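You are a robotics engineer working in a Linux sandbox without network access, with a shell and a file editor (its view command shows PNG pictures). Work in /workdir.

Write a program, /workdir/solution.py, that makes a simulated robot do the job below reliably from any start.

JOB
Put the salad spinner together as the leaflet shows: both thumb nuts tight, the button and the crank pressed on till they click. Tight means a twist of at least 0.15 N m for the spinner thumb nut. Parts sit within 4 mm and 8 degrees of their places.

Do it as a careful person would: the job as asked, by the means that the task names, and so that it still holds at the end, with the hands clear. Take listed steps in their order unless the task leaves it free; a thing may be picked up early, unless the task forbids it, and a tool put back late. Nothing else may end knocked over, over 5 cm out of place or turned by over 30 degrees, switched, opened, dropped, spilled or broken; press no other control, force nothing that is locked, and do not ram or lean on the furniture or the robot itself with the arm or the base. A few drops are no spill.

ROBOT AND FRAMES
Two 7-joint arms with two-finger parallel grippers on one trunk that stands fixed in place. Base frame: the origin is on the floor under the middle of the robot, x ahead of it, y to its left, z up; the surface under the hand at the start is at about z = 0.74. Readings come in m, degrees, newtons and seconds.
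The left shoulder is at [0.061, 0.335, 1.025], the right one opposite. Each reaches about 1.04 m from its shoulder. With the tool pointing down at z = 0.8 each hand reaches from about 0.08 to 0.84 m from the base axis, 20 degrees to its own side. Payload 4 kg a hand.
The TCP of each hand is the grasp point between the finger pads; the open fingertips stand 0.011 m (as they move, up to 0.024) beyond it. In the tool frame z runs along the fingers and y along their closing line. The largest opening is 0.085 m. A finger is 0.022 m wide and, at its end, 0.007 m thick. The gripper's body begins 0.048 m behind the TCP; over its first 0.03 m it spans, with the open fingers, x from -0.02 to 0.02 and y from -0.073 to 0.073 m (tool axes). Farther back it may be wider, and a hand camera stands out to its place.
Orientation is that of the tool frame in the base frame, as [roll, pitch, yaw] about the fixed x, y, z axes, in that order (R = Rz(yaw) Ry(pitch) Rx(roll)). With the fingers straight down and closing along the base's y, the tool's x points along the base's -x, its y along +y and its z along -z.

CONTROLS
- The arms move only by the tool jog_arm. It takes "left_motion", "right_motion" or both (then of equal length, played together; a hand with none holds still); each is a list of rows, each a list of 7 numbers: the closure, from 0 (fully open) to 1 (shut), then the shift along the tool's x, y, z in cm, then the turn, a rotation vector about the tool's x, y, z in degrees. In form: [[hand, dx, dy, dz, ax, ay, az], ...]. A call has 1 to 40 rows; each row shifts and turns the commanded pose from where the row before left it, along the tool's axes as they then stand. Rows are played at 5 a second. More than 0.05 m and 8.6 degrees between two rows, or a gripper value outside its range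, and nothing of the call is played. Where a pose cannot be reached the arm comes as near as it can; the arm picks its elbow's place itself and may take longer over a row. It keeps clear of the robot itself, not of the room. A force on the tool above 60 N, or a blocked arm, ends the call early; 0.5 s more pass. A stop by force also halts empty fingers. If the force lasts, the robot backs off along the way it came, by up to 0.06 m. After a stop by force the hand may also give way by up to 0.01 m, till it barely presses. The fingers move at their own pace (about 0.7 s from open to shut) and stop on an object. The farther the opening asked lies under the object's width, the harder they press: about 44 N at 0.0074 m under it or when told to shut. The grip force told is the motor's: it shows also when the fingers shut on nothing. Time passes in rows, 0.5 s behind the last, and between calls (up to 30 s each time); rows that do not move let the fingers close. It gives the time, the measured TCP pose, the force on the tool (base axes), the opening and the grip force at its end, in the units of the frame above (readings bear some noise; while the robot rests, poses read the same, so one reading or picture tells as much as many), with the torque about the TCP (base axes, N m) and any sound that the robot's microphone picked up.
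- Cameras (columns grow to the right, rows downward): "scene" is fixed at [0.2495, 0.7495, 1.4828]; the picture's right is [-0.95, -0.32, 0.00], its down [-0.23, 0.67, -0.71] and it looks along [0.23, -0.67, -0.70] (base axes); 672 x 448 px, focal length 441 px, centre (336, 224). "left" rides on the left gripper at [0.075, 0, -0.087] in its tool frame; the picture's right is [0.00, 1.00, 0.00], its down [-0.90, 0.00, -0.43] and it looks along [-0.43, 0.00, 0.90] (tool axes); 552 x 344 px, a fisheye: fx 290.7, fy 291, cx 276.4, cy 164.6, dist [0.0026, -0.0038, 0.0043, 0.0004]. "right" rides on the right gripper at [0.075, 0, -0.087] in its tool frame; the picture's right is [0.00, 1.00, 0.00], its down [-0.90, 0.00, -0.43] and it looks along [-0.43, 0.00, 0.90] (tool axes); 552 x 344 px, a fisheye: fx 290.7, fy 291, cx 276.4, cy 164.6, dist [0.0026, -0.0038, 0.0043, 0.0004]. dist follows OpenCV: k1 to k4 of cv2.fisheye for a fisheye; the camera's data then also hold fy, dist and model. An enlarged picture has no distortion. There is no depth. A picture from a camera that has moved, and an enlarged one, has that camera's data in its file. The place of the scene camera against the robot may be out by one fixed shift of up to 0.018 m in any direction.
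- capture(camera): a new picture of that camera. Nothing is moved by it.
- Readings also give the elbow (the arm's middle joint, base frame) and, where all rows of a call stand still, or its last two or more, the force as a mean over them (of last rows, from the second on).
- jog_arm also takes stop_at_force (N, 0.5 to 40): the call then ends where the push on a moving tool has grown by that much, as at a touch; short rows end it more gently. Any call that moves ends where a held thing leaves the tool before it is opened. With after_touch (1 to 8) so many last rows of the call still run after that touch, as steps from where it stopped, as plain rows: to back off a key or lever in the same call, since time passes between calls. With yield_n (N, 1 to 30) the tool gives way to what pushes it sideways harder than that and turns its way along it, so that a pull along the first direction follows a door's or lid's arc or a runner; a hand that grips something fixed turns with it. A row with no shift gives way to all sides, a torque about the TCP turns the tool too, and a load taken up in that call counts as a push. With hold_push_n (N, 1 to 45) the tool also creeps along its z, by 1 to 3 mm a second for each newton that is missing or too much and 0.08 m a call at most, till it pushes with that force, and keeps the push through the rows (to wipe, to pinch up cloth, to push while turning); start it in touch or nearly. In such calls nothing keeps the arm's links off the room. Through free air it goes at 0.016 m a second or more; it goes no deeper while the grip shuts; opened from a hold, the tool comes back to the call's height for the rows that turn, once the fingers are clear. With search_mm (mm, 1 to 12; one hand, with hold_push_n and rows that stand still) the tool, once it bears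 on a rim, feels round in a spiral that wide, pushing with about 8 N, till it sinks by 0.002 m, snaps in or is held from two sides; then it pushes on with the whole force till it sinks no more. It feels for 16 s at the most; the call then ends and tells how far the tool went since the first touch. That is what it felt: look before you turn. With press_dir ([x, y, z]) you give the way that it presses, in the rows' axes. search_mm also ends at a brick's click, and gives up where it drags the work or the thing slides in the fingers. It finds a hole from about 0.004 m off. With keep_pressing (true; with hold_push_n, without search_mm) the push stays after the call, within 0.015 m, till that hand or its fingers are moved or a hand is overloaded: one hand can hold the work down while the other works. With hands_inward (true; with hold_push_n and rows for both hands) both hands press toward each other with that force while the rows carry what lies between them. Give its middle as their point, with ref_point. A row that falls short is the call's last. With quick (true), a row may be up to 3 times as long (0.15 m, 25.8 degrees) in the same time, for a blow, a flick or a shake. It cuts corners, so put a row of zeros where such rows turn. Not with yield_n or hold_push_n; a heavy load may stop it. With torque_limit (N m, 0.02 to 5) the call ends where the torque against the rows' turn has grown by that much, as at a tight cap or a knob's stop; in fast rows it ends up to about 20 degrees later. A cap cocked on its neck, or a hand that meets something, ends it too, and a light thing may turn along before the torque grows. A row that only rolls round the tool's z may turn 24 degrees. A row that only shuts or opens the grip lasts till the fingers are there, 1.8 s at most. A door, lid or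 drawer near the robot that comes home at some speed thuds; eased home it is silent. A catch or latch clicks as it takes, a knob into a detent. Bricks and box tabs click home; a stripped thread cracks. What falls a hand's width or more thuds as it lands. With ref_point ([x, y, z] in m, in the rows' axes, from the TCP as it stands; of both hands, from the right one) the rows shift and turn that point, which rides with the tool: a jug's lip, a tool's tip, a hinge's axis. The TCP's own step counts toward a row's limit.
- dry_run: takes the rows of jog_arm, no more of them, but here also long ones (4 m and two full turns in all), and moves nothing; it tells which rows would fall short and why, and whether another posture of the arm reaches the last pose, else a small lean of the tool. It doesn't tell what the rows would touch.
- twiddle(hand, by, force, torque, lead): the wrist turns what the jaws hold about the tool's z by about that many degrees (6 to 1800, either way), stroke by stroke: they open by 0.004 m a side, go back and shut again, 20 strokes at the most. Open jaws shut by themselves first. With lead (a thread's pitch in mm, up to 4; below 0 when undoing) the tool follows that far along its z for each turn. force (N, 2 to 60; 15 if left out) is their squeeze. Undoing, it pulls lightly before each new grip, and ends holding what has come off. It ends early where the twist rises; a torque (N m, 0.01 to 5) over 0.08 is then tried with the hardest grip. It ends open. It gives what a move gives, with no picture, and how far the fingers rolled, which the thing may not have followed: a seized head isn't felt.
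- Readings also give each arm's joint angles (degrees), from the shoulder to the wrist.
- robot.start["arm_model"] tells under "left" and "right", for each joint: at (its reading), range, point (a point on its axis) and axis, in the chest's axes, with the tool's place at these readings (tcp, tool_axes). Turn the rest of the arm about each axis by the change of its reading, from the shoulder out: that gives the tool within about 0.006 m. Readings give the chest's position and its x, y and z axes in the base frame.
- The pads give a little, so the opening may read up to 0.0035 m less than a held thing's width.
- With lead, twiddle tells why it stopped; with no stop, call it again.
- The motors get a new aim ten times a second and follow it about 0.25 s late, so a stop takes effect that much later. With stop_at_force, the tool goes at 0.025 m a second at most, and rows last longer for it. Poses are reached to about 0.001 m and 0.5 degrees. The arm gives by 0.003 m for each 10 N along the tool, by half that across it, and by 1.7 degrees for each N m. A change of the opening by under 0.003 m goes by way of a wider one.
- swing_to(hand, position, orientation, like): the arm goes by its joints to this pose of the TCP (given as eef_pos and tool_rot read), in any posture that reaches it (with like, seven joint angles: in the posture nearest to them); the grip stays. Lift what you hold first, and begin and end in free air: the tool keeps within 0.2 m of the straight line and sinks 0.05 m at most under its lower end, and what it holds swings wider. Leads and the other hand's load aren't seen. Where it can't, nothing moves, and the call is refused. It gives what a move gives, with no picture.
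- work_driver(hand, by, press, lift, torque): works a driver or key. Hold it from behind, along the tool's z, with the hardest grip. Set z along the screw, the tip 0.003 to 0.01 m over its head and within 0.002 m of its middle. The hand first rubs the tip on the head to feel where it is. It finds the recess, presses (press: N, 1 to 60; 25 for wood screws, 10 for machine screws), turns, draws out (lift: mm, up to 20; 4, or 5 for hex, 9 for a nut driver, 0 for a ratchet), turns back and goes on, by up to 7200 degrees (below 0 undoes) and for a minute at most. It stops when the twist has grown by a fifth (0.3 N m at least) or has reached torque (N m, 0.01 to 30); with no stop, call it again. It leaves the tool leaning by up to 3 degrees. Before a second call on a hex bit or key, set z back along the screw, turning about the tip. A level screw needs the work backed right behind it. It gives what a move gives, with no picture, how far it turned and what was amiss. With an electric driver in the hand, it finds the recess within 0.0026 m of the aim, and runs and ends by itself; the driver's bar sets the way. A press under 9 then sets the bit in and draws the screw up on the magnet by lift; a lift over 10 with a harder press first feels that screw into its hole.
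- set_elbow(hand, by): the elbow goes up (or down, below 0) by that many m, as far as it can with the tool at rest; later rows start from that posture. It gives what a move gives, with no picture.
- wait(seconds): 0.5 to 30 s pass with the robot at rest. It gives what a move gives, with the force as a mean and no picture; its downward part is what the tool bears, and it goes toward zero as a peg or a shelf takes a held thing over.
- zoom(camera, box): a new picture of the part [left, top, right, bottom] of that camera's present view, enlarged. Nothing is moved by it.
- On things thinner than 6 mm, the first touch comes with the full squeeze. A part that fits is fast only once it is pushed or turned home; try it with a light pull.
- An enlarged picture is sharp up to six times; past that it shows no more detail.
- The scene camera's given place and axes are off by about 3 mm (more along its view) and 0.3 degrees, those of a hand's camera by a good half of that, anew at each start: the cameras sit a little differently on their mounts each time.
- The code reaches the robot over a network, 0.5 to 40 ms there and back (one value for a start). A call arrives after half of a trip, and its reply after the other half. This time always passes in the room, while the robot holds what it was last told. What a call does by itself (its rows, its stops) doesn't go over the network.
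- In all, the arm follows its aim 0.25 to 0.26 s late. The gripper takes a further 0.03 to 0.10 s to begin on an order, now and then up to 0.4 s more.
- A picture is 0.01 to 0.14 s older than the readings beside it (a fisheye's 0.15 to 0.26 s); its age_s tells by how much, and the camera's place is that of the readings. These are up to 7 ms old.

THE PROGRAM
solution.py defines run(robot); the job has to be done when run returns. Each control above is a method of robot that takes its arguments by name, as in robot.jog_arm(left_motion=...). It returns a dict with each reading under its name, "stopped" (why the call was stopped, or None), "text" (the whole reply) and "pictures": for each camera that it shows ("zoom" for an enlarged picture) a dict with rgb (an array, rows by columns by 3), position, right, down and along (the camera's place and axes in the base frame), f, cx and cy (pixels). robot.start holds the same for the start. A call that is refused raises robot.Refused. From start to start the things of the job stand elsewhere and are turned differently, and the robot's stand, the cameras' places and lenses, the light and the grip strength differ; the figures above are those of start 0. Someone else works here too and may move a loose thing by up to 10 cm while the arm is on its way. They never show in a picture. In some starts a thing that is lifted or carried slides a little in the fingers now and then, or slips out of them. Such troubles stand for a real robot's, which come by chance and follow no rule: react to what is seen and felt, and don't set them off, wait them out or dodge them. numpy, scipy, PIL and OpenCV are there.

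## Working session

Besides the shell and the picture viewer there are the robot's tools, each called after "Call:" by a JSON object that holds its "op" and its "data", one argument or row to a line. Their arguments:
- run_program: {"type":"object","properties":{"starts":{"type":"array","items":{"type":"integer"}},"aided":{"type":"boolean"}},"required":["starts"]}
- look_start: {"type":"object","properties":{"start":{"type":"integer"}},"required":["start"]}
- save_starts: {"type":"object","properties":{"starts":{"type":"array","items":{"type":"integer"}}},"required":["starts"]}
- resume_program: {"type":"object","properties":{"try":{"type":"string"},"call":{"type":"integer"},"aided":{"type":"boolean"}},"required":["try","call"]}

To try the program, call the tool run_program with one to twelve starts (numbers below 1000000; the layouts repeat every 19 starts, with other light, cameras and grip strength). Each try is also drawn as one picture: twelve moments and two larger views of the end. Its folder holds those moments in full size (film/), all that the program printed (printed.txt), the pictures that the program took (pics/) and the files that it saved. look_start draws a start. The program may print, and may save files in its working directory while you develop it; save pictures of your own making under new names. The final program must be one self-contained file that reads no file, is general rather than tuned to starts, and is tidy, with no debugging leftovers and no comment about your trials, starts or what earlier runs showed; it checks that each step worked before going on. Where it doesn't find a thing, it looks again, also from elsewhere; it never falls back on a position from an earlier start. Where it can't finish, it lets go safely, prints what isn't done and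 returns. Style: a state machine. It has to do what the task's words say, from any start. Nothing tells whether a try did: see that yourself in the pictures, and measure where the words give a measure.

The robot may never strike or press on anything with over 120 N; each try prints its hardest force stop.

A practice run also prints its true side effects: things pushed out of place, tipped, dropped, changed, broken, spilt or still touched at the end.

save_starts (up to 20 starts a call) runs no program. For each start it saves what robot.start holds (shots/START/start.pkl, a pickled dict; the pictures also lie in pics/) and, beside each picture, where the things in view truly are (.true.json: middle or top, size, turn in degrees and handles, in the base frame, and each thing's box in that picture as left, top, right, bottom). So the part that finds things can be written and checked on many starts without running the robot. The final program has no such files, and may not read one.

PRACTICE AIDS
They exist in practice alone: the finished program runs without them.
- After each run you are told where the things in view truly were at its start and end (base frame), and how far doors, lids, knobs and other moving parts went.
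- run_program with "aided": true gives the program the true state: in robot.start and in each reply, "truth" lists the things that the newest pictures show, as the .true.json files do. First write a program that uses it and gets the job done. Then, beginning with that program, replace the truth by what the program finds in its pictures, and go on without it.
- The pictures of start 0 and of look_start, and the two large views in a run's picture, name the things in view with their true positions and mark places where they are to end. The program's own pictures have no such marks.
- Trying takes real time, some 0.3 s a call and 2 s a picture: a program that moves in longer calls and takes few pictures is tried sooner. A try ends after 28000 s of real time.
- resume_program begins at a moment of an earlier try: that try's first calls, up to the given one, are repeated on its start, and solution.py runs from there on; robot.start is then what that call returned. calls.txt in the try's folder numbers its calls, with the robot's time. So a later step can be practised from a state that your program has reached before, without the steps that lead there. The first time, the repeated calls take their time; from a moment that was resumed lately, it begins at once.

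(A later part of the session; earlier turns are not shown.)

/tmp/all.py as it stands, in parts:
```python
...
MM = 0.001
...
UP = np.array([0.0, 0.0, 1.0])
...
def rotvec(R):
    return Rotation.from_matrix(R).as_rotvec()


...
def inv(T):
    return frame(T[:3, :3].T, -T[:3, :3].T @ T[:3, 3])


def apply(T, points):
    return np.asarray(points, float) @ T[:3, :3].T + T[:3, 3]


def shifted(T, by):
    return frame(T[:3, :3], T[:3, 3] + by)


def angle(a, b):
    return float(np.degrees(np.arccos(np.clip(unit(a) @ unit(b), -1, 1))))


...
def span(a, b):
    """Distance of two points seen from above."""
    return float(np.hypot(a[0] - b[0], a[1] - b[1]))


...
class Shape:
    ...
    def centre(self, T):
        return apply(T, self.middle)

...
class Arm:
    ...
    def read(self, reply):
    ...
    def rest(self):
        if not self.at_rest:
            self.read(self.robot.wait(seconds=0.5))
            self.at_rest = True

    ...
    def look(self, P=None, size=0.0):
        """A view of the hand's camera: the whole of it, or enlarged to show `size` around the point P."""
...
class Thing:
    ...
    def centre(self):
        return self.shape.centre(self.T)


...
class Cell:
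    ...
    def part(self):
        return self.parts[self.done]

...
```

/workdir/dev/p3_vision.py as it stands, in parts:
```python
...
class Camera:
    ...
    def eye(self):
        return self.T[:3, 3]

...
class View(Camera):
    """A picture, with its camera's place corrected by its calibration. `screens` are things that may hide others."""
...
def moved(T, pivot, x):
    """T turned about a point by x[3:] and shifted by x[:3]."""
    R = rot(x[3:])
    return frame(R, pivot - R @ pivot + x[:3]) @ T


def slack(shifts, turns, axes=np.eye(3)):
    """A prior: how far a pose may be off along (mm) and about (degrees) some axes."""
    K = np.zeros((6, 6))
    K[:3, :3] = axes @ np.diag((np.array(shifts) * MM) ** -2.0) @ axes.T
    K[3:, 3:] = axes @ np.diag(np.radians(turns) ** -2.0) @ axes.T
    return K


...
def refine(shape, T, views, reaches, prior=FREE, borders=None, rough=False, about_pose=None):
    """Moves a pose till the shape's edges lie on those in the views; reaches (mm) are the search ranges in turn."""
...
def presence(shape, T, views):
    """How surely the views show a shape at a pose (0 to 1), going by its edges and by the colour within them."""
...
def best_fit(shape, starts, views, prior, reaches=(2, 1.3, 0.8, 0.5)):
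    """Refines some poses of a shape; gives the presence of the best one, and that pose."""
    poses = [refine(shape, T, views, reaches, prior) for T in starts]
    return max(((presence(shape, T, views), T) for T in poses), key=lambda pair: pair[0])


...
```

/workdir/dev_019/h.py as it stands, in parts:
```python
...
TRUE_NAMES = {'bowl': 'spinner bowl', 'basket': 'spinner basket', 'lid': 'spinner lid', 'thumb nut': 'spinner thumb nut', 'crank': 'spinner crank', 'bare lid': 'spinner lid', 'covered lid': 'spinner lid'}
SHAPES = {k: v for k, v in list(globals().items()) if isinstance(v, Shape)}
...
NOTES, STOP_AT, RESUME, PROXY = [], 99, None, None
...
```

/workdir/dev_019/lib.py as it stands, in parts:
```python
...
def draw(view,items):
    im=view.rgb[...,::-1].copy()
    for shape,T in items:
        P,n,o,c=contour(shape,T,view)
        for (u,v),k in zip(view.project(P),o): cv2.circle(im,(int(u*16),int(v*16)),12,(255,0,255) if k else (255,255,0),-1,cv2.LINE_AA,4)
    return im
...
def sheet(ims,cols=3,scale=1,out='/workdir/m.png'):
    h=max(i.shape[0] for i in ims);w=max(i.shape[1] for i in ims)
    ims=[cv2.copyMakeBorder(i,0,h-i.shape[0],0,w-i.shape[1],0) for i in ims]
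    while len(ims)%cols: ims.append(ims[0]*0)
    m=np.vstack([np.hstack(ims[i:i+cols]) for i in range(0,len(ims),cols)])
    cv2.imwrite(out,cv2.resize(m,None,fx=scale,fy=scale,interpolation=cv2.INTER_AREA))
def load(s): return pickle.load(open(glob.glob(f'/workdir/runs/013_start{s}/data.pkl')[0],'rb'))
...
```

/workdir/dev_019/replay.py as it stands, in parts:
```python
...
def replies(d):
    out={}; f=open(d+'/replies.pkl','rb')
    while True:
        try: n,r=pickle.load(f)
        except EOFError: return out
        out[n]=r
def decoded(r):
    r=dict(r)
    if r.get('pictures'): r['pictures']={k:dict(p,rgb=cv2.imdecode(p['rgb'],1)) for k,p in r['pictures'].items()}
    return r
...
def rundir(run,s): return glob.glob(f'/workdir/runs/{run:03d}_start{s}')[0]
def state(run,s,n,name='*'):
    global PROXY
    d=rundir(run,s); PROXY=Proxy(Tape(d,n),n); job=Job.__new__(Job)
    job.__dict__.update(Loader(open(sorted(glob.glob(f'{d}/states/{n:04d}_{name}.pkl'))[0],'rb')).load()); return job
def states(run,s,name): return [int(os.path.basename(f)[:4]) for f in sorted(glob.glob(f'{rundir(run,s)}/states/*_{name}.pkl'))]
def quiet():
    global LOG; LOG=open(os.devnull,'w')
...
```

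```bash
cd /workdir/dev; grep -h -i "out of reach" /workdir/runs/019_start{3,5,6,7,8,12,13,16,18}/log.txt | cut -c1-300 | head -20; grep -n -i -B12 "joint 6 at its end" /workdir/runs/019_start6/log.txt | cut -c1-220 | head -30
```

```text
  #101 152s l set_ by=0.3 [410.5 418.3 818.7] yaw-47.1 [19.2 14.3] F [-0.3 -0.4 -0.1] Mz0.01 gap15.8/42N j7 -136 el [ 31  26 136] left hand out of reach, approached as far as the arm can: row 1
  #918 1355s r set_ by=0.3 [ 519.2 -305.3  813.7] yaw76.3 [ 1.4 -1.9] F [0.8 0.3 0.3] Mz0.01 gap19.0/43N j7 -83 el [ 31 -25 135] right hand out of reach, approached as far as the arm can: row 1
  #946 1404s r set_ by=0.3 [ 596.5 -197.1  817.7] yaw-119.3 [47.6  0.4] F [ 0.5  0.2 -0.7] Mz0.00 gap20.3/43N j7 104 el [ 40 -41 127] right hand out of reach, approached as far as the arm can: row 1
  #1 3s r set_ by=0.3 [ 438.3 -321.3 1051.9] yaw-0.0 [ 0. -0.] F [ 0.3 -0.2  0. ] Mz0.02 gap85.4/0N j7 173 el [ 14 -37 144] right hand out of reach, approached as far as the arm can: row 1
  #963 1377s r set_ by=0.3 [ 535.  -316.6  812.6] yaw-113.5 [ 9.3 -1.7] F [-0.2  0.1  0.2] Mz-0.03 gap20.4/41N j7 80 el [ 32 -36 136] right hand out of reach, approached as far as the arm can: row 1
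  #1020 1474s r set_ by=0.3 [ 554.8 -319.6  812.2] yaw173.8 [-46.4  10. ] F [ 0.4  0.2 -0.6] Mz0.02 gap20.4/41N j7 -38 el [ 37 -14 123] right hand out of reach, approached as far as the arm can: row 1
  #1087 1607s r set_ by=0.3 [ 575.6 -208.6  814.8] yaw-102.5 [61.1 12.8] F [ 0.5 -0.5 -1.3] Mz0.00 gap20.4/41N j7 118 el [ 43 -44 120] right hand out of reach, approached as far as the arm can: row 1
  #1 3s r set_ by=0.3 [ 468.7 -275.1 1043.7] yaw-0.0 [ 0. -0.] F [-0.3  0.4 -0.3] Mz0.04 gap85.1/0N j7 165 el [ 17 -36 143] right hand out of reach, approached as far as the arm can: row 1
  #39 48s r set_ by=0.3 [ 516.1 -309.7 1030.1] yaw-104.7 [19.3 -5.2] F [-0.5  0.5 -0.7] Mz0.00 gap85.1/0N j7 86 el [ 19 -40 142] right hand out of reach, approached as far as the arm can: row 1
  #115 165s r jog_5  [ 128.8 -358.1 1038.4] yaw179.7 [ 0. -0.] F [ 0.9 -0.3 -0.4] Mz0.02 gap85.1/0N j7 14 el [-18 -29 137] right hand out of reach, approached as far as the arm can: row 5 (row 5: the arm would meet the robot's body; short by 0.012 m and 0.0 degrees)
  #127 181s r jog_5  [ 132.  -359.6 1039.3] yaw179.9 [ 0.1 -0.2] F [0.1 0.3 0.6] Mz0.04 gap85.1/0N j7 25 el [-16 -23 137] right hand out of reach, approached as far as the arm can: row 5 (row 5: the arm would meet the robot's body; short by 0.014 m and 0.0 degrees)
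  #289 416s l set_ by=0.3 [579.2  86.5 867.6] yaw-91.7 [-3.  -0.4] F [-0.1 -0.8 -0.6] Mz-0.02 gap24.5/0N j7 -102 el [ 31  18 133] left hand out of reach, approached as far as the arm can: row 1
  #332 485s l set_ by=0.3 [559.2 305.7 812.3] yaw-132.2 [53.3 -2.1] F [ 0.7 -0.6  0.5] Mz0.02 gap16.3/21N j7 -100 el [ 36  13 124] left hand out of reach, approached as far as the arm can: row 1
  #744 1070s l jog_19 stop=7 [512.8  25.  927.5] yaw134.5 [20.  20.9] F [-0.2  0.  -0.1] Mz-0.01 gap24.8/21N j7 11 el [ 37  11 121] left hand out of reach, approached as far as the arm can: row 9 (row 9: joint 6 at its end (1 is at the shoulder); short by 0.001 m and 6.0 degrees)
  #1040 1423s l set_ by=0.3 [515.1  33.4 971.8] yaw115.6 [ 0.2 -0.1] F [-0.9  1.1 -0.1] Mz-0.02 gap31.2/0N j7 45 el [ 23  14 136] left hand out of reach, approached as far as the arm can: row 1
  #1433 1922s r set_ by=0.3 [ 505.5 -515.3  885.7] yaw106.0 [-5.8  5.1] F [ 0.6 -1.  -0.3] Mz-0.01 gap33.1/0N j7 -55 el [ 30 -39 137] right hand out of reach, approached as far as the arm can: row 1
  #442 646s l set_ by=0.3 [499.2 187.1 810.1] yaw-112.6 [48.2 13.8] F [ 0.4  1.  -0.2] Mz0.01 gap12.6/33N j7 -103 el [ 34   7 120] left hand out of reach, approached as far as the arm can: row 1
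  #960 1421s r set_ by=0.3 [ 520.8 -635.6  882.1] yaw84.1 [-2.7  7. ] F [-0.2  1.  -0.6] Mz0.04 gap33.5/0N j7 -62 el [ 32 -46 132] right hand out of reach, approached as far as the arm can: row 1
  #379 528s r set_ by=0.3 [ 464.  -562.1  804.4] yaw90.8 [-2.3  2.7] F [ 0.   1.1 -0.5] Mz-0.01 gap27.1/0N j7 -60 el [ 30 -44 135] right hand out of reach, approached as far as the arm can: row 1
  #418 604s r set_ by=0.3 [ 631.1 -419.2  814.4] yaw75.8 [-29.5   9.3] F [-0.8  0.1  0.6] Mz-0.02 gap13.0/29N j7 -114 el [ 41 -25 124] right hand out of reach, approached as far as the arm can: row 1
995-  #736 1056s l jog_5  [619.9  90.5 793.6] yaw-98.9 [14.8  4.4] F [ 0.5 -0.3 -0.4] Mz0.00 gap24.8/21N j7 -96 el [ 35   8 119] 
996-== 9 thumb nut carry call 736
997-  #737 1058s l jog_2  [620.2  90.2 846.3] yaw-98.9 [14.8  4.4] F [ 0.1 -0.8  0.4] Mz-0.01 gap24.8/21N j7 -96 el [ 34   9 121] 
998-  #738 1060s l jog_7  [590.4  71.5 923.9] yaw-150.1 [18.8  0.8] F [-0.2  0.  -0.6] Mz-0.04 gap24.8/21N j7 -52 el [ 31   9 126] 
999-  #739 1062s l jog_7  [560.1  50.5 929.4] yaw158.9 [22.2 -3.3] F [-0.2 -0.3 -0.2] Mz-0.01 gap24.8/21N j7 -11 el [ 28   9 129] 
1000-  #740 1063s l jog_6  [534.3  33.3 927.6] yaw115.2 [25.4 -6.5] F [-0.6  0.3 -0.1] Mz0.01 gap24.8/21N j7 23 el [ 27   9 130] 
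1001-  #741 1065s l jog_6  [508.5  16.5 927.1] yaw71.0 [28.2 -9.7] F [0.3 0.7 0.5] Mz-0.02 gap24.8/21N j7 57 el [ 26   9 130] 
1002-== 9 thumb nut fit call 741
1003-  #742 1066s l wait seco=0.5 [508.8  16.7 927.1] yaw71.2 [28.2 -9.6] F [-0.6  0.   0.2] Mz-0.02 gap24.8/21N j7 57 el [ 26   9 130] 
1004-  #743 zoom l box=[234, 158, 326, 250]
1005-    best_fit[fit_held] q0.42 thumb nut c[512.7  27.8 903.6] foot896.6 tilt1.4 yaw161.3 | err [-0.3 -0.2  1.5] true tilt 1 yaw 149.0
1006-    best_fit[gauge_held] q0.89 thumb nut c[511.5  25.8 902.4] foot895.4 tilt1.4 yaw163.1 | err [-1.5 -2.2  0.3] true tilt 1 yaw 149.0
1007:  #744 1070s l jog_19 stop=7 [512.8  25.  927.5] yaw134.5 [20.  20.9] F [-0.2  0.  -0.1] Mz-0.01 gap24.8/21N j7 11 el [ 37  11 121] left hand out of reach, approached as far as the arm can: row 9 (row 9: joint 6 at 
```

```bash
cd /workdir/runs; for d in 01[5-9]_start*; do grep -n -B1 "best_fit\[gauge_held\]" $d/log.txt 2>/dev/null | grep -v "^--" | sed -E 's/c\[[^]]*\] foot[0-9.]+ //; s/best_fit//; s/ +/ /g' | paste - - | sed "s/^/$d /" | cut -c1-260; done | head -40
```

```text
015_start0 153- #112 zoom l box=[229, 161, 321, 253]	154: [gauge_held] q0.49 pivot bush tilt2.3 yaw-119.7 | err [-0.3 -0.1 0. ] true tilt 0 yaw -36.0
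015_start0 155: [gauge_held] q0.79 pivot bush tilt0.2 yaw-120.0 | err [-1.3 0.2 0.1] true tilt 0 yaw -36.0	158- #115 zoom l box=[228, 167, 320, 259]
015_start0 159: [gauge_held] q0.79 pivot bush tilt0.3 yaw-120.3 | err [-1.1 0. -0.4] true tilt 0 yaw -36.0	160: [gauge_held] q0.80 pivot bush tilt0.4 yaw-120.5 | err [-1.2 0. -0.9] true tilt 0 yaw -36.0
015_start0 169- #123 zoom l box=[228, 167, 320, 259]	170: [gauge_held] q0.79 pivot bush tilt0.4 yaw-119.8 | err [-1.2 0.7 -1.1] true tilt 0 yaw -35.0
015_start0 171: [gauge_held] q0.79 pivot bush tilt0.5 yaw-119.7 | err [-1.2 0.7 -1.1] true tilt 0 yaw -35.0	217- #157 zoom l box=[104, 2, 446, 344]
015_start0 218: [gauge_held] q0.50 basket tilt0.5 yaw-38.4 | err [-0.4 0.6 -0.5] true tilt 0 yaw 118.0	219: [gauge_held] q0.75 basket tilt7.5 yaw-37.9 | err [ 1.3 -1.7 -11.5] true tilt 0 yaw 118.0
015_start0 222- #160 zoom l box=[104, 2, 446, 344]	223: [gauge_held] q0.29 basket tilt0.2 yaw-79.0 | err [-0.3 -2.2 9.2] true tilt 8 yaw 77.0
015_start0 224: [gauge_held] q0.72 basket tilt6.8 yaw-79.7 | err [-0. -4.8 -1.5] true tilt 8 yaw 77.0	231- #167 zoom l box=[104, 2, 446, 344]
015_start0 232: [gauge_held] q0.32 basket tilt0.3 yaw-80.2 | err [-0.4 -4. 15.5] true tilt 14 yaw 77.0	233: [gauge_held] q0.52 basket tilt0.8 yaw-81.4 | err [-1.1 -2.9 6.3] true tilt 14 yaw 77.0
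015_start0 236- #170 zoom l box=[104, 2, 446, 344]	237: [gauge_held] q0.25 basket tilt1.5 yaw-98.7 | err [-2. -3.5 5.3] true tilt 14 yaw 60.0
015_start0 238: [gauge_held] q0.59 basket tilt11.0 yaw-97.4 | err [ -1. -0.8 -17.7] true tilt 14 yaw 60.0	282- #202 zoom l box=[104, 2, 446, 344]
015_start0 283: [gauge_held] q0.87 drive disc tilt0.6 yaw-17.4 | err [-1.3 0.2 -0.5] true tilt 1 yaw -8.0	284: [gauge_held] q0.88 drive disc tilt0.6 yaw-17.3 | err [-1.4 0.2 -0.5] true tilt 1 yaw -8.0
015_start0 339- #243 zoom r box=[107, 2, 449, 344]	340: [gauge_held] q0.87 lid tilt2.5 yaw-84.7 | err [1. 0.5 2.4] true tilt 3 yaw -84.0
015_start0 341: [gauge_held] q0.88 lid tilt2.5 yaw-83.9 | err [1. 0.5 2.3] true tilt 3 yaw -84.0	427- #300 zoom r box=[232, 147, 324, 239]
015_start0 428: [gauge_held] q0.88 red pinion tilt0.4 yaw-25.3 | err [ 1. 0.3 -0.1] true tilt 2 yaw 7.0	429: [gauge_held] q0.89 red pinion tilt0.8 yaw-24.6 | err [ 0.8 0.6 -0.5] true tilt 2 yaw 7.0
015_start0 477- #334 zoom r box=[229, 146, 327, 244]	478: [gauge_held] q0.90 blue idler gear tilt1.2 yaw114.7 | err [-0.5 -0.4 -0.7] true tilt 2 yaw 177.0
015_start0 479: [gauge_held] q0.91 blue idler gear tilt2.4 yaw114.8 | err [-0.2 0.3 -0.1] true tilt 2 yaw 177.0	488- #342 zoom r box=[228, 146, 326, 244]
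015_start0 489: [gauge_held] q0.92 blue idler gear tilt0.7 yaw114.7 | err [-0.8 -0.1 -0.8] true tilt 1 yaw 176.0	490: [gauge_held] q0.92 blue idler gear tilt1.4 yaw114.4 | err [-0.6 0.2 -0.5] true tilt 1 yaw 176.0
015_start0 551- #390 zoom r box=[186, 114, 370, 298]	552: [gauge_held] q0.68 orange crank gear tilt0.6 yaw65.2 | err [ 0.1 -0.1 1.6] true tilt 2 yaw -83.0
015_start0 553: [gauge_held] q0.79 orange crank gear tilt5.1 yaw65.5 | err [-2.5 -1.5 -3.4] true tilt 2 yaw -83.0	556- #393 zoom r box=[188, 117, 364, 293]
015_start0 557: [gauge_held] q0.78 orange crank gear tilt0.2 yaw64.7 | err [-2.6 -1.6 -1. ] true tilt 3 yaw -83.0	558: [gauge_held] q0.79 orange crank gear tilt0.8 yaw64.4 | err [-1.9 -1. -0.4] true tilt 3 yaw -83.0
015_start0 567- #401 zoom r box=[188, 117, 364, 293]	568: [gauge_held] q0.77 orange crank gear tilt0.3 yaw64.7 | err [-2.8 -1. -1.2] true tilt 3 yaw -83.0
015_start0 569: [gauge_held] q0.79 orange crank gear tilt1.2 yaw63.9 | err [-1.7 -0.2 -0.1] true tilt 3 yaw -83.0	596- #427 zoom r box=[188, 118, 364, 294]
015_start0 597: [gauge_held] q0.76 orange crank gear tilt0.6 yaw64.7 | err [-2.5 -1.1 -1. ] true tilt 4 yaw -83.0	598: [gauge_held] q0.78 orange crank gear tilt2.1 yaw64.6 | err [-1.7 -0.5 -0.5] true tilt 4 yaw -83.0
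015_start0 661- #477 zoom r box=[217, 145, 339, 267]	662: [gauge_held] q0.77 brake plunger tilt0.2 yaw97.0 | err [-0.2 0.2 1.2] true tilt 1 yaw -40.0
015_start0 663: [gauge_held] q0.81 brake plunger tilt1.3 yaw96.7 | err [-0.7 -1.3 -1.2] true tilt 1 yaw -40.0	672- #485 zoom r box=[217, 146, 339, 268]
015_start0 673: [gauge_held] q0.79 brake plunger tilt0.2 yaw96.9 | err [0.5 1. 1.1] true tilt 1 yaw -40.0	674: [gauge_held] q0.81 brake plunger tilt2.5 yaw96.8 | err [-0.7 -1.5 -3.3] true tilt 1 yaw -40.0
015_start0 720- #518 zoom r box=[107, 2, 449, 344]	721: [gauge_held] q0.89 gear cover tilt0.1 yaw-83.5 | err [0.7 0.4 0.8] true tilt 0 yaw -84.0
015_start0 722: [gauge_held] q0.90 gear cover tilt0.2 yaw-83.5 | err [0.7 0.3 0.7] true tilt 0 yaw -84.0	
015_start2 103- #72 zoom l box=[227, 164, 319, 256]	104: [gauge_held] q0.75 pivot bush tilt0.5 yaw-99.8 | err [-1.2 0.1 -0.4] true tilt 1 yaw -78.0
015_start2 105: [gauge_held] q0.79 pivot bush tilt0.7 yaw-100.0 | err [-1.1 0.5 0.5] true tilt 1 yaw -78.0	151- #106 zoom l box=[102, 2, 444, 344]
015_start2 152: [gauge_held] q0.39 basket tilt0.7 yaw-30.1 | err [-1.6 0.5 -2.1] true tilt 0 yaw 36.0	153: [gauge_held] q0.58 basket tilt0.8 yaw-29.9 | err [-1. 0.3 -0.5] true tilt 0 yaw 36.0
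015_start2 156- #109 zoom l box=[102, 2, 444, 344]	157: [gauge_held] q0.43 basket tilt0.1 yaw-30.4 | err [-1.6 1. 2. ] true tilt 1 yaw 36.0
015_start2 158: [gauge_held] q0.79 basket tilt7.1 yaw-30.8 | err [ 1.9 -0.6 -7.6] true tilt 1 yaw 36.0	165- #116 zoom l box=[102, 2, 444, 344]
015_start2 166: [gauge_held] q0.28 basket tilt0.2 yaw-30.8 | err [ 2.1 -1.2 8.6] true tilt 5 yaw 36.0	167: [gauge_held] q0.74 basket tilt1.5 yaw-31.2 | err [ 6.4 -2.6 -0.8] true tilt 5 yaw 36.0
015_start2 170- #119 zoom l box=[102, 2, 444, 344]	171: [gauge_held] q0.14 basket tilt0.3 yaw-89.8 | err [ 1.4 -7.1 3.7] true tilt 7 yaw -23.0
015_start2 172: [gauge_held] q0.58 basket tilt12.5 yaw-89.1 | err [ 0.7 -4.3 -9.2] true tilt 7 yaw -23.0	235- #170 zoom l box=[102, 2, 444, 344]
015_start2 236: [gauge_held] q0.83 drive disc tilt0.2 yaw-20.1 | err [-0.5 0.7 -0.1] true tilt 0 yaw -112.0	237: [gauge_held] q0.84 drive disc tilt0.2 yaw-20.3 | err [-0.5 0.8 -0.1] true tilt 0 yaw -112.0
015_start2 291- #210 zoom r box=[107, 2, 449, 344]	292: [gauge_held] q0.87 lid tilt0.2 yaw-90.8 | err [-0.1 -0. 0.3] true tilt 0 yaw -91.0
015_start2 293: [gauge_held] q0.87 lid tilt0.3 yaw-90.7 | err [-0.1 0. 0.2] true tilt 0 yaw -91.0	339- #242 zoom r box=[232, 159, 324, 251]
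```

```bash
cd /workdir/runs; for d in 019_start*; do grep -n -B1 "best_fit\[gauge_held\]" $d/log.txt 2>/dev/null | grep -v "^--" | sed -E 's/c\[[^]]*\] foot[0-9.]+ //; s/best_fit//; s/ +/ /g; s/ yaw ?-?[0-9.]+//g; s/\[(gauge|fit)_held\]//' | paste - - | sed "s/^019_start//;s/^/${d#019_start} /" | cut -c1-200; done | head -40; du -sh /workdir/runs; df -h /workdir | tail -1
```

```text
12 356-  q0.00 lid tilt0.5 | err [2.7 0.7 5.7] true tilt 5	357:  q0.41 lid tilt9.5 | err [ 1.9 0.7 -10.1] true tilt 5
12 416-  q0.59 red pinion tilt0.5 | err [-0.4 0.8 -0.5] true tilt 2	417:  q0.87 red pinion tilt2.1 | err [-1.9 3.7 -3.7] true tilt 2
12 1169-  q0.34 crank tilt0.8 | err [-1.6 -0.1 -2.2] true tilt 1	1170:  q0.49 crank tilt2.2 | err [-1.5 0.1 0.8] true tilt 1
16 1353-  q0.47 crank tilt0.4 | err [-1.5 -0.8 -0.1] true tilt 1	1354:  q0.70 crank tilt1.1 | err [-3. -0.6 -0.5] true tilt 1
5 190-  q0.46 basket tilt0.1 | err [-1.4 1. 0.1] true tilt 0	191:  q0.61 basket tilt6.0 | err [ 0.4 -0.4 -8.4] true tilt 0
5 195-  q0.37 basket tilt0.8 | err [ 0.3 -1.4 7.2] true tilt 6	196:  q0.58 basket tilt5.6 | err [ 1.8 -3.2 0.4] true tilt 6
5 204-  q0.43 basket tilt0.6 | err [ 1.6 -3. 16.7] true tilt 11	205:  q0.59 basket tilt1.5 | err [ 2.1 -4.1 6.4] true tilt 11
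5 209-  q0.34 basket tilt0.9 | err [ 4.5 -2.5 4.2] true tilt 10	210:  q0.55 basket tilt0.6 | err [ 4.4 -2. -1.6] true tilt 10
5 283-  q0.49 basket tilt0.5 | err [-1.1 0.3 0.5] true tilt 1	284:  q0.60 basket tilt0.5 | err [-1.3 -0.2 1.1] true tilt 1
6 1005-  q0.42 thumb nut tilt1.4 | err [-0.3 -0.2 1.5] true tilt 1	1006:  q0.89 thumb nut tilt1.4 | err [-1.5 -2.2 0.3] true tilt 1
7 784-  q0.33 thumb nut tilt0.8 | err [-0.5 0.4 -0.8] true tilt 1	785:  q0.85 thumb nut tilt1.0 | err [0.5 0.5 2.5] true tilt 1
3.8G	/workdir/runs
/dev/vda        252G  5.6G   76G   7% /
```

```bash
cd /workdir/dev; cat > /tmp/g1.py <<'EOF'
exec(open('/workdir/dev/replay.py').read())
quiet()
import copy
DATA=[]
for s in (3,5,6,7,8,12,13,16,18):
    d=rundir(19,s); R=replies(d)
    class FastTape(Tape):
        def __init__(t,d,n): t.R=R; t.n=n; t.start=decoded(R[min(R)])
    Tape0=Tape; Tape=FastTape
    for name in ('take','fit'):
      for n in states(19,s,name):
        job=state(19,s,n,name)
        def fh(job=job):
            arm,shape=job.arm,job.part.shape; arm.rest(); T=arm.T@job.gripped
            v=arm.look(shape.centre(T) if shape.small else arm.pads, shape.size*1.5)
            tr=[t for t in PROXY.truth if t['name']==TRUE_NAMES.get(shape.name,shape.name)]
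            tr=min(tr,key=lambda t:np.linalg.norm(t['centre']-shape.centre(T))) if tr else None
            DATA.append(dict(s=s,n=PROXY.n,state=name,shape=[k for k,x in SHAPES.items() if x is shape][0],armT=arm.T,pads=arm.pads,T=T,clear=job.clearness,true=tr,put=job.attitude is not None,
               pic=dict(rgb=v.rgb,f=v.f[0],fy=v.f[1],cx=v.c[0]+.5,cy=v.c[1]+.5,position=v.T[:3,3],right=v.T[:3,0],down=v.T[:3,1],along=v.T[:3,2]),blind=v.blind))
            raise StopIteration
        job.fit_held=fh
        try: getattr(job,name)()
        except (StopIteration,Trouble,KeyError): pass
    Tape=Tape0; print(s,len(DATA),flush=True)
DATA.sort(key=lambda e:(e['s'],e['n']))
pickle.dump(DATA,open('/tmp/held19.pkl','wb'))
EOF
time python3 /tmp/g1.py 2>&1 | tail; cat > /tmp/g2.py <<'EOF'
exec(open('/workdir/dev/replay.py').read())
DATA=pickle.load(open('/tmp/held19.pkl','rb'))
print(DATA[0]['true'])
for a,b in zip(DATA,DATA[1:]):
    if a['state']=='take' and b['state']=='fit' and a['true'] and b['true']:
        ca,cb=(apply(inv(e['armT']),np.array(e['true']['centre']))*1e3 for e in (a,b))
        if np.abs(ca-cb).max()>1.3 or abs(a['true'].get('tilt',0)-b['true'].get('tilt',0))>2 and a['true'].get('tilt',0)<2: print(a['s'],b['n'],a['shape'],cb-ca,a['true'].get('tilt'),b['true'].get('tilt'),'lean %.0f'%angle(b['armT'][:3,2],-UP))
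EOF
python3 /tmp/g2.py
```

```text
3 30
5 64
6 94
7 122
8 152
12 181
13 215
16 247
18 275
{'name': 'pivot bush', 'centre': [0.301, 0.462, 0.749], 'size': [0.016, 0.016, 0.016], 'yaw': -120.0, 'tilt': 90, 'foot_top_z': [0.741, 0.758]}
7 574 NUT [ 0.2 -0.5 -2.7] 0 1 lean 0
12 266 LID [ 0.   0.1 -0.2] 0 5 lean 0
real	0m49.554s
user	0m42.706s
sys	0m6.474s
```

```bash
cd /workdir/dev; cat > /tmp/g3.py <<'EOF'
exec(open('/workdir/dev/replay.py').read())
quiet()
DATA=pickle.load(open('/tmp/held19.pkl','rb'))
def mk(e):
    v=View(e['pic'],np.eye(4)); v.blind=e['blind']; return v
ims=[]
for e in DATA:
    if (e['s'],e['shape']) in ((12,'LID'),(7,'NUT'),(5,'BASKET')) and len(ims)<12:
        sh=SHAPES[e['shape']]; v=mk(e)
        print(e['s'],e['n'],e['state'],e['shape'],'centre in hand',apply(inv(e['armT']),sh.centre(e['T']))*1e3,'true',apply(inv(e['armT']),np.array(e['true']['centre']))*1e3,e['true']['tilt'],e['clear'])
        ims.append(cv2.resize(draw(v,[(sh,e['T'])]),(330,330)))
sheet(ims,4)
EOF
python3 /tmp/g3.py
```

```text
5 136 take BASKET centre in hand [ 0.1  0.  -8.9] true [ 1.2  0.5 -8.8] 0 0.8546019213740267
5 143 fit BASKET centre in hand [ 0.1  0.  -8.9] true [ 1.7  0.2 -9.1] 0 0.589441925279566
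5 206 take BASKET centre in hand [ 0.8  0.  -7.9] true [ 1.8 -0.1 -7.7] 1 0.5504990867434806
5 212 fit BASKET centre in hand [ 0.8  0.  -7.9] true [ 1.7  0.1 -7.4] 1 0.6126364643261212
7 568 take NUT centre in hand [-0.9 -0.  23.1] true [-1.   0.4 24.7] 0 0.7002660050820178
7 574 fit NUT centre in hand [-0.9 -0.  23.1] true [-0.8 -0.1 22. ] 1 0.8525539326990563
7 733 take NUT centre in hand [-0.2  0.  23.4] true [-0.6  0.2 24.9] 0 0.8546894163381829
7 741 fit NUT centre in hand [-0.2  0.  23.4] true [-1.1 -0.7 25.1] 0 0.8642905207123738
12 259 take LID centre in hand [-23.   -9.8  17.6] true [-26.3  -8.7  14.6] 0 0.8775961989089112
12 266 fit LID centre in hand [-23.   -9.8  17.6] true [-26.3  -8.6  14.4] 5 0.5267435581379052
```

View /workdir/m.png

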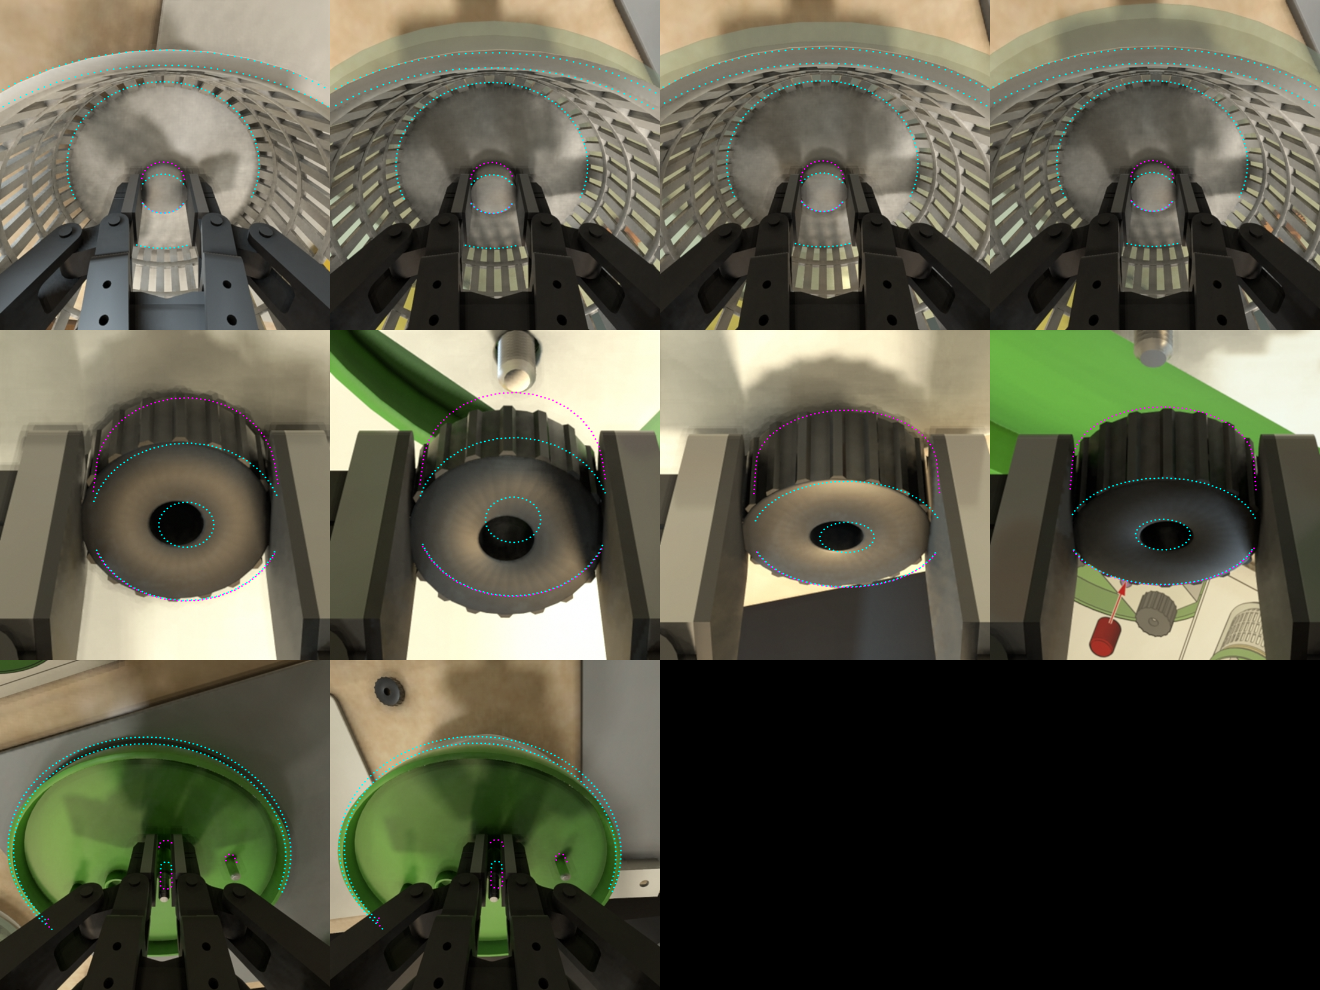

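```bash
cd /workdir/dev; cat > /tmp/g4.py <<'EOF'
exec(open('/workdir/dev/replay.py').read())
quiet()
DATA=pickle.load(open('/tmp/held19.pkl','rb'))
def mk(e):
    v=View(e['pic'],np.eye(4)); v.blind=e['blind']; return v
def narrow(sh,T,V,axes): return best_fit(sh,[T],V,slack((1, 0.3, 0.6), (0.5, 1.5, 1.5), axes),(1.5, 1, 0.7, 0.5))
def old(sh,G,V,axes,pads,clear):
    q,T=narrow(sh,G,V,axes)
    if q>clear-0.12: return T,0
    slides=[moved(T,pads,np.r_[-UP*drop*MM,axes[:,1]*np.radians(p)]) for drop in (-2.5,0,2.5,5,7.5,10) for p in (0,-5,5,-12,12)]
    s,S=best_fit(sh,slides,V,slack((2,0.3,2),(0.5,6,3),axes))
    return (S,2) if s>q+0.08 else (T,1)
def new(sh,G,V,axes,pads,clear,toll=0.02):
    q,T=narrow(sh,G,V,axes)
    if q>clear-0.12: return T,0
    prior=slack((1,0.3,1),(0.5,3,1.5),axes); out=[]
    for x,z,p in itertools.product((0,-2.5,2.5),(0,-2.5,2.5,5),(0,-5,5)):
        S=refine(sh,moved(G,pads,np.r_[axes@[x,0,z]*MM,axes[:,1]*np.radians(p)]),V,(2,1.3,0.8,0.5),prior)
        D=S@inv(G); far=np.hypot(np.linalg.norm(apply(D,pads)-pads)/MM,0.5*np.degrees(np.linalg.norm(rotvec(D[:3,:3]))))
        out.append((presence(sh,S,V)-toll*far,S))
    s,S=max(out,key=lambda p:p[0])
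    return (S,2) if s>q+0.04 else (T,1)
rng=np.random.default_rng(0); res={}
for e in DATA:
    if e['state']!='fit' or e['s'] not in (5,6,8,13): continue
    sh=SHAPES[e['shape']]; V=[mk(e)]; axes=e['armT'][:3,:3]; ref=narrow(sh,e['T'],V,axes)[1]
    for kind in ('none','shift','turn'):
        a=rng.uniform(0,6.28); G=e['T']
        if kind=='shift': G=shifted(G,axes@[np.cos(a),0,np.sin(a)]*3*MM)
        if kind=='turn': G=moved(G,sh.centre(G) if a>3 else e['pads'],np.r_[0,0,0,axes[:,1]*np.radians(5)*rng.choice([-1,1])])
        for f in (old,new):
            S,flag=f(sh,G,V,axes,e['pads'],e['clear'])
            res.setdefault((kind,f.__name__),[]).append((e['shape'],span(S[:,3],ref[:,3])*1e3,abs(S-ref)[2,3]*1e3,angle(S[:3,2],ref[:3,2]),flag))
for k,L in res.items():
    A=np.array([l[1:] for l in L]); print(k,len(L),'mean',A[:,:3].mean(0),'xy>1.5:',(A[:,0]>1.5).sum(),'z>3',(A[:,1]>3).sum(),'tilt>3',(A[:,2]>3).sum(),'flags',np.bincount(A[:,3].astype(int),minlength=3),[ (l[0][:5],round(l[1],1),round(l[2],1),round(l[3])) for l in L if l[1]>2.5 or l[2]>4 or l[3]>5.5])
EOF
time python3 /tmp/g4.py
```

```text
('none', 'old') 54 mean [0.1 0.  0.1] xy>1.5: 2 z>3 0 tilt>3 1 flags [51  0  3] [('BASKE', 1.8, np.float64(0.6), 6)]
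('none', 'new') 54 mean [0.1 0.  0.1] xy>1.5: 1 z>3 0 tilt>3 1 flags [51  1  2] []
('shift', 'old') 54 mean [0.7 0.8 0.6] xy>1.5: 8 z>3 2 tilt>3 1 flags [20  0 34] [('CRANK', 2.6, np.float64(0.1), 1), ('LID', 3.1, np.float64(3.8), 1), ('BASKE', 2.7, np.float64(2.7), 0)]
('shift', 'new') 54 mean [0.7 0.8 0.6] xy>1.5: 7 z>3 0 tilt>3 1 flags [20  1 33] [('CRANK', 2.6, np.float64(0.1), 1), ('BASKE', 2.7, np.float64(2.7), 0)]
('turn', 'old') 54 mean [0.6 0.4 1.5] xy>1.5: 7 z>3 1 tilt>3 6 flags [33  0 21] [('BASKE', 2.5, np.float64(0.9), 7), ('BASKE', 2.1, np.float64(2.4), 8), ('BUSH', 0.0, np.float64(1.1), 7), ('IDLER', 3.1, np.float64(1.4), 9), ('BASKE', 2.7, np.float64(1.2), 10), ('BASKE', 2.9, np.float64(3.2), 0)]
('turn', 'new') 54 mean [0.6 0.4 1.5] xy>1.5: 7 z>3 1 tilt>3 6 flags [33  1 20] [('BASKE', 2.4, np.float64(1.2), 7), ('BASKE', 2.0, np.float64(2.9), 8), ('BUSH', 0.0, np.float64(1.1), 7), ('IDLER', 3.1, np.float64(1.4), 9), ('NUT', 2.5, np.float64(1.0), 1), ('BASKE', 2.7, np.float64(1.0), 10), ('BASKE', 2.8, np.float64(3.1), 0)]
real	2m10.959s
user	2m9.529s
sys	0m1.688s
```

```bash
cd /workdir/dev; sed -n 1,171p p2_shapes.py
```

```text
# ---------------------------------------------------------------- the parts

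class Handle(NamedTuple):
    """An upright stretch of a part that the fingers can close on, and the height for the fingertips on it."""
    width: float
    low: float
    high: float
    tips: float
    at: tuple = (0, 0)
    flat: bool = False


class Shape:
    """A rigid thing. Its frame has the origin in the middle of its foot, and z upward as it sits in the spinner.

    bodies: convex pieces whose outlines show. Their kind is 'plain', 'toothed' (the outline is ragged),
        'white' (not of the thing's colour) or 'faint' (the outline is of no use).
    edges: further edges on its upper side, or on its foot.
    solids: what the hand has to keep clear of, where that differs from the bodies.
    socket: whether a blind hole in the foot is all that tells its two ends apart.
    piece_of: the shapes that it is a piece of.
    """

    def __init__(self, name, colour, bodies, edges=(), solids=None, handles=(), round_=True, socket=False,
                 piece_of=()):
        self.name, self.colour, self.bodies, self.edges = name, colour, bodies, list(edges)
        self.solids = bodies if solids is None else solids
        self.handles, self.round, self.socket, self.piece_of = handles, round_, socket, (self, *piece_of)
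        self.corners = np.vstack([body.corners for body in self.solids + bodies] + self.edges)
        low, high = self.corners.min(0), self.corners.max(0)
        self.height, self.middle = high[2], (low + high) / 2
        self.size = 2 * np.linalg.norm(self.corners - self.middle, axis=1).max()
        self.small = self.size < 0.1

    def centre(self, T):
        return apply(T, self.middle)

    def lowest(self, T):
        return apply(T, self.corners)[:, 2].min()

    def flipped(self, T):
        return T @ frame(about([1, 0, 0], 180), [0, 0, self.height])


def gear(name, colour, radius, bore):
    bodies = [peg(radius, 0, 7.4, kind='toothed'), peg(7.5, 7.4, 17.3)]
    return Shape(name, colour, bodies, [ring(7.5, 17.3), ring(bore, 17.3), ring(bore, 0), ring(radius - 1.1, 7.2)],
                 handles=[Handle(15, 7.4, 17.3, 9.5)])


STUDS = [(-56, 0), (13, 17)]
LID_PEGS = ([peg(4.5, 10, 30.5, at=at) for at in STUDS] + [peg(3, 30.5, 46, 1, at=at) for at in STUDS]
            + [peg(3, 10, 25.7, 0.6, at=(x, 0)) for x in (22, 54)] + [peg(9.5, 10, 17, at=(-24, 0))])

BOWL = Shape('bowl', None, [peg(2.5, 3, 16, 0.8)], [ring(85, 100), ring(82.2, 100)],
             [peg(85, 0, 100, bore=82), peg(85, 0, 3), peg(2.5, 0, 16)])
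BUSH = Shape('pivot bush', 'dark', [peg(8, 0, 16, 1)], [ring(7, 16), ring(8, 15), ring(8, 0), ring(3, 0)],
             handles=[Handle(16, 0, 15, 7.5)], socket=True)
BASKET = Shape('basket', None, [peg(14, 2.5, 17.5)], [ring(75.5, 78), ring(73, 78), ring(14, 17.5), ring(62, 2.5)],
               [peg(75.5, 0, 78, bore=72.5), peg(75, 0, 2.5), peg(14, 0, 17.5)], [Handle(28, 2.5, 17.5, 6.5)])
DISC = Shape('drive disc', 'yellow', [peg(76.6, 5.8, 8.2), peg(12, 8.2, 17.5), peg(4.5, 17.5, 42, 1.8)],
             solids=[peg(72.5, 0, 6), peg(76.6, 5.8, 8.2), peg(12, 8.2, 17.5), peg(4.5, 17.5, 42)],
             handles=[Handle(9, 17.5, 40, 20)])
LID = Shape('lid', 'green', LID_PEGS, [ring(88, 22), ring(85, 22), ring(7, 17, (-24, 0))],
            LID_PEGS + [peg(88, 7, 22, bore=85), peg(85, 0, 10)],
            [Handle(9, 10, 30.5, 14.5, STUDS[1])], round_=False)
LID_OUTLINE = Shape('lid', 'green', [peg(88, 8, 22)])
PINION = gear('red pinion', 'red', 10.2, 5)
IDLER = gear('blue idler gear', 'blue', 12, 3.65)
CRANK_GEAR = Shape('orange crank gear', 'orange',
                   [peg(20, 0, 7, kind='toothed'), peg(9, 7, 18), peg(5.5, 18, 40, 1.6)],
                   [ring(9, 18), ring(3.9, 40), ring(3.6, 0), ring(19, 6.9)], handles=[Handle(11, 18, 38.4, 21.5)])
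PLUNGER = Shape('brake plunger', 'purple', [peg(6.5, 0, 17.7), peg(4, 17.7, 36, 1)], [ring(3, 36)],
                handles=[Handle(8, 17.7, 35, 20.5), Handle(13, 0, 17.7, 9)])
COVER = Shape('gear cover', None, [Block((-67, 79), (-26, 26), (0, 23), kind='faint')],
              [rectangle((-67, 79), (-26, 26), 23), ring(4.85, 23, (-24, 0)), ring(6, 23, (54, 0))]
              + [ring(3.65, 23, at) for at in STUDS],
              handles=[Handle(52, 0, 23, 9, (6, 0), flat=True)], round_=False)
NUT = Shape('thumb nut', 'dark', [peg(12.3, 3, 14)], [ring(12.2, 14), ring(3.5, 14), ring(3.5, 0)],
            handles=[Handle(25, 3, 14, 7)])
BUTTON = Shape('brake button', 'red', [peg(8, 0, 14, 1)], [ring(7, 14), ring(8, 0), ring(4.2, 0)],
               handles=[Handle(16, 0, 13, 6)], socket=True)
CRANK = Shape('crank', 'green',
              [peg(9.5, 0, 21.7, 1), Block((7.5, 50), (-6.2, 6.2), (15.8, 20.6)),
               Turned([(5.6, 20.6), (10, 26.4), (10, 43), (7, 46)], at=(43.3, 0), kind='white')],
              handles=[Handle(19, 0, 20.7, 7), Handle(20, 26.4, 43, 28, (43.3, 0))], round_=False)
CRANK_AT_REST = about([0, 1, 0], 21.5)

STUD = Shape('stud', None, [peg(3, 34, 46, 1)], [ring(2, 46)], piece_of=[LID])
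BARE_LID = Shape('bare lid', None, LID_PEGS, LID.edges, round_=False, piece_of=[LID])
COVERED_LID = Shape('covered lid', None, [], LID.edges[:2] + [edge + UP * 10.7 * MM for edge in COVER.edges],
                    round_=False, piece_of=[LID, COVER])

BOARD_PEGS = [peg(3.5, 8, 24, at=(-110, -125)), peg(3, 8, 24, at=(-50, -125)), peg(10, 8, 18, at=(90, -122)),
              peg(5.5, 8, 24, at=(100, 62)), peg(7.5, 8, 24, at=(100, 19))]
BOARD = Shape('board', None, [Block((-150, 150), (-160, 160), (0, 8), kind='faint')],
              [rectangle((-150, 150), (-160, 160), 8)], round_=False)
PEGS = Shape('pegs', None, BOARD_PEGS, round_=False)

LOOKALIKES = {BUSH: NUT, NUT: BUSH, PINION: BUTTON, BUTTON: PINION}


class Step(NamedTuple):
    """One step of the leaflet.

    seat: where the part's foot goes, in the spinner's frame (the bowl's foot, x along the lid's row of gears).
    entry, rest: how far above that the part first meets what it goes on, and where it comes to rest by itself.
    onto: what it goes on, with its place, where that is worth measuring by itself.
    finish: 'screw' or 'press' where setting the part down is not all.
    """
    shape: Shape
    seat: tuple
    entry: float
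    rest: float = 0.0
    onto: tuple = None
    finish: str = None
    turn: float = 0.0

    def pose(self, spinner):
        return spinner @ frame(about(UP, self.turn), np.array(self.seat) * MM)


LID_HEIGHT = 93
STEPS = [
    Step(BUSH, (0, 0, 4), 12),
    Step(BASKET, (0, 0, 7), 13),
    Step(DISC, (0, 0, 79), 7, onto=(BASKET, (0, 0, 7))),
    Step(LID, (0, 0, LID_HEIGHT), 21, onto=(DISC, (0, 0, 79))),
    Step(PINION, (0, 0, 103), 18, onto=(DISC, (0, 0, 79))),
    Step(IDLER, (22, 0, 103), 16),
    Step(CRANK_GEAR, (54, 0, 103), 16),
    Step(PLUNGER, (-24, 0, 103), 7),
    Step(COVER, (0, 0, 103.7), 19),
    *(Step(NUT, (*at, 127), 12, 6, (STUD, (*at, LID_HEIGHT)), 'screw') for at in STUDS),
    Step(BUTTON, (-24, 0, 131), 8, 1.3, (PLUNGER, (-24, 0, 103)), 'press'),
    Step(CRANK, (54, 0, 128.5), 14.5, 3.8, (CRANK_GEAR, (54, 0, 103)), 'press', -90),
]


def finger_blocks(gap):
    """The two fingers with their links, in the tool's frame (gap in metres)."""
    h, t = gap / MM / 2, reach_of_tips(gap) / MM
    blocks = []
    for s in (-1, 1):
        blocks += [Block((-11, 11), (s * h, s * (h + 7)), (t - 37.5, t)),
                   Block((-9, 9), (s * (h + 7), s * (h + 14)), (t - 37.5, t - 7)),
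                   Block((-14, 14), (s * (h + 1), s * (h + 22)), (t - 52, t - 30)),
                   Block((-20, 20), (s * (h + 1), s * (h + 34)), (t - 62, t - 41)),
                   Block((-20, 20), (0, s * (64 + h / 4.5)), (-95, -48))]
    return blocks


def reach_of_tips(gap):
    """How far the fingertips stand beyond the TCP at an opening."""
    return float(np.interp(gap, [0, 0.025, 0.0425, 0.059, 0.073, 0.085], [24, 23.8, 22, 18.9, 15, 10.6])) * MM


WRIST_SKIN = np.vstack([peg(39, -150, -78).skin(0.015), peg(48, -330, -150).skin(0.025),
                        Block((57, 94), (-16, 16), (-106, -72)).skin(0.008),
                        Block((40, 85), (-48, 48), (-185, -145)).skin(0.025)])
WRIST_MARGIN = np.full(len(WRIST_SKIN), 0.012)


@functools.lru_cache(None)
def hand_skin(shut, opened):
    """Points all over the hand (in the tool's frame) as it works between two openings, and a margin for each."""
    blocks = zip(finger_blocks(opened) + finger_blocks(shut)[::5], [2.5, 3.5, 5, 7, 10] * 2 + [2.5] * 2)
    P = np.vstack([block.skin(step * MM) for block, step in blocks] + [WRIST_SKIN])
    return P, np.clip(0.0065 - 0.06 * P[:, 2], 0.005, 0.02)
```

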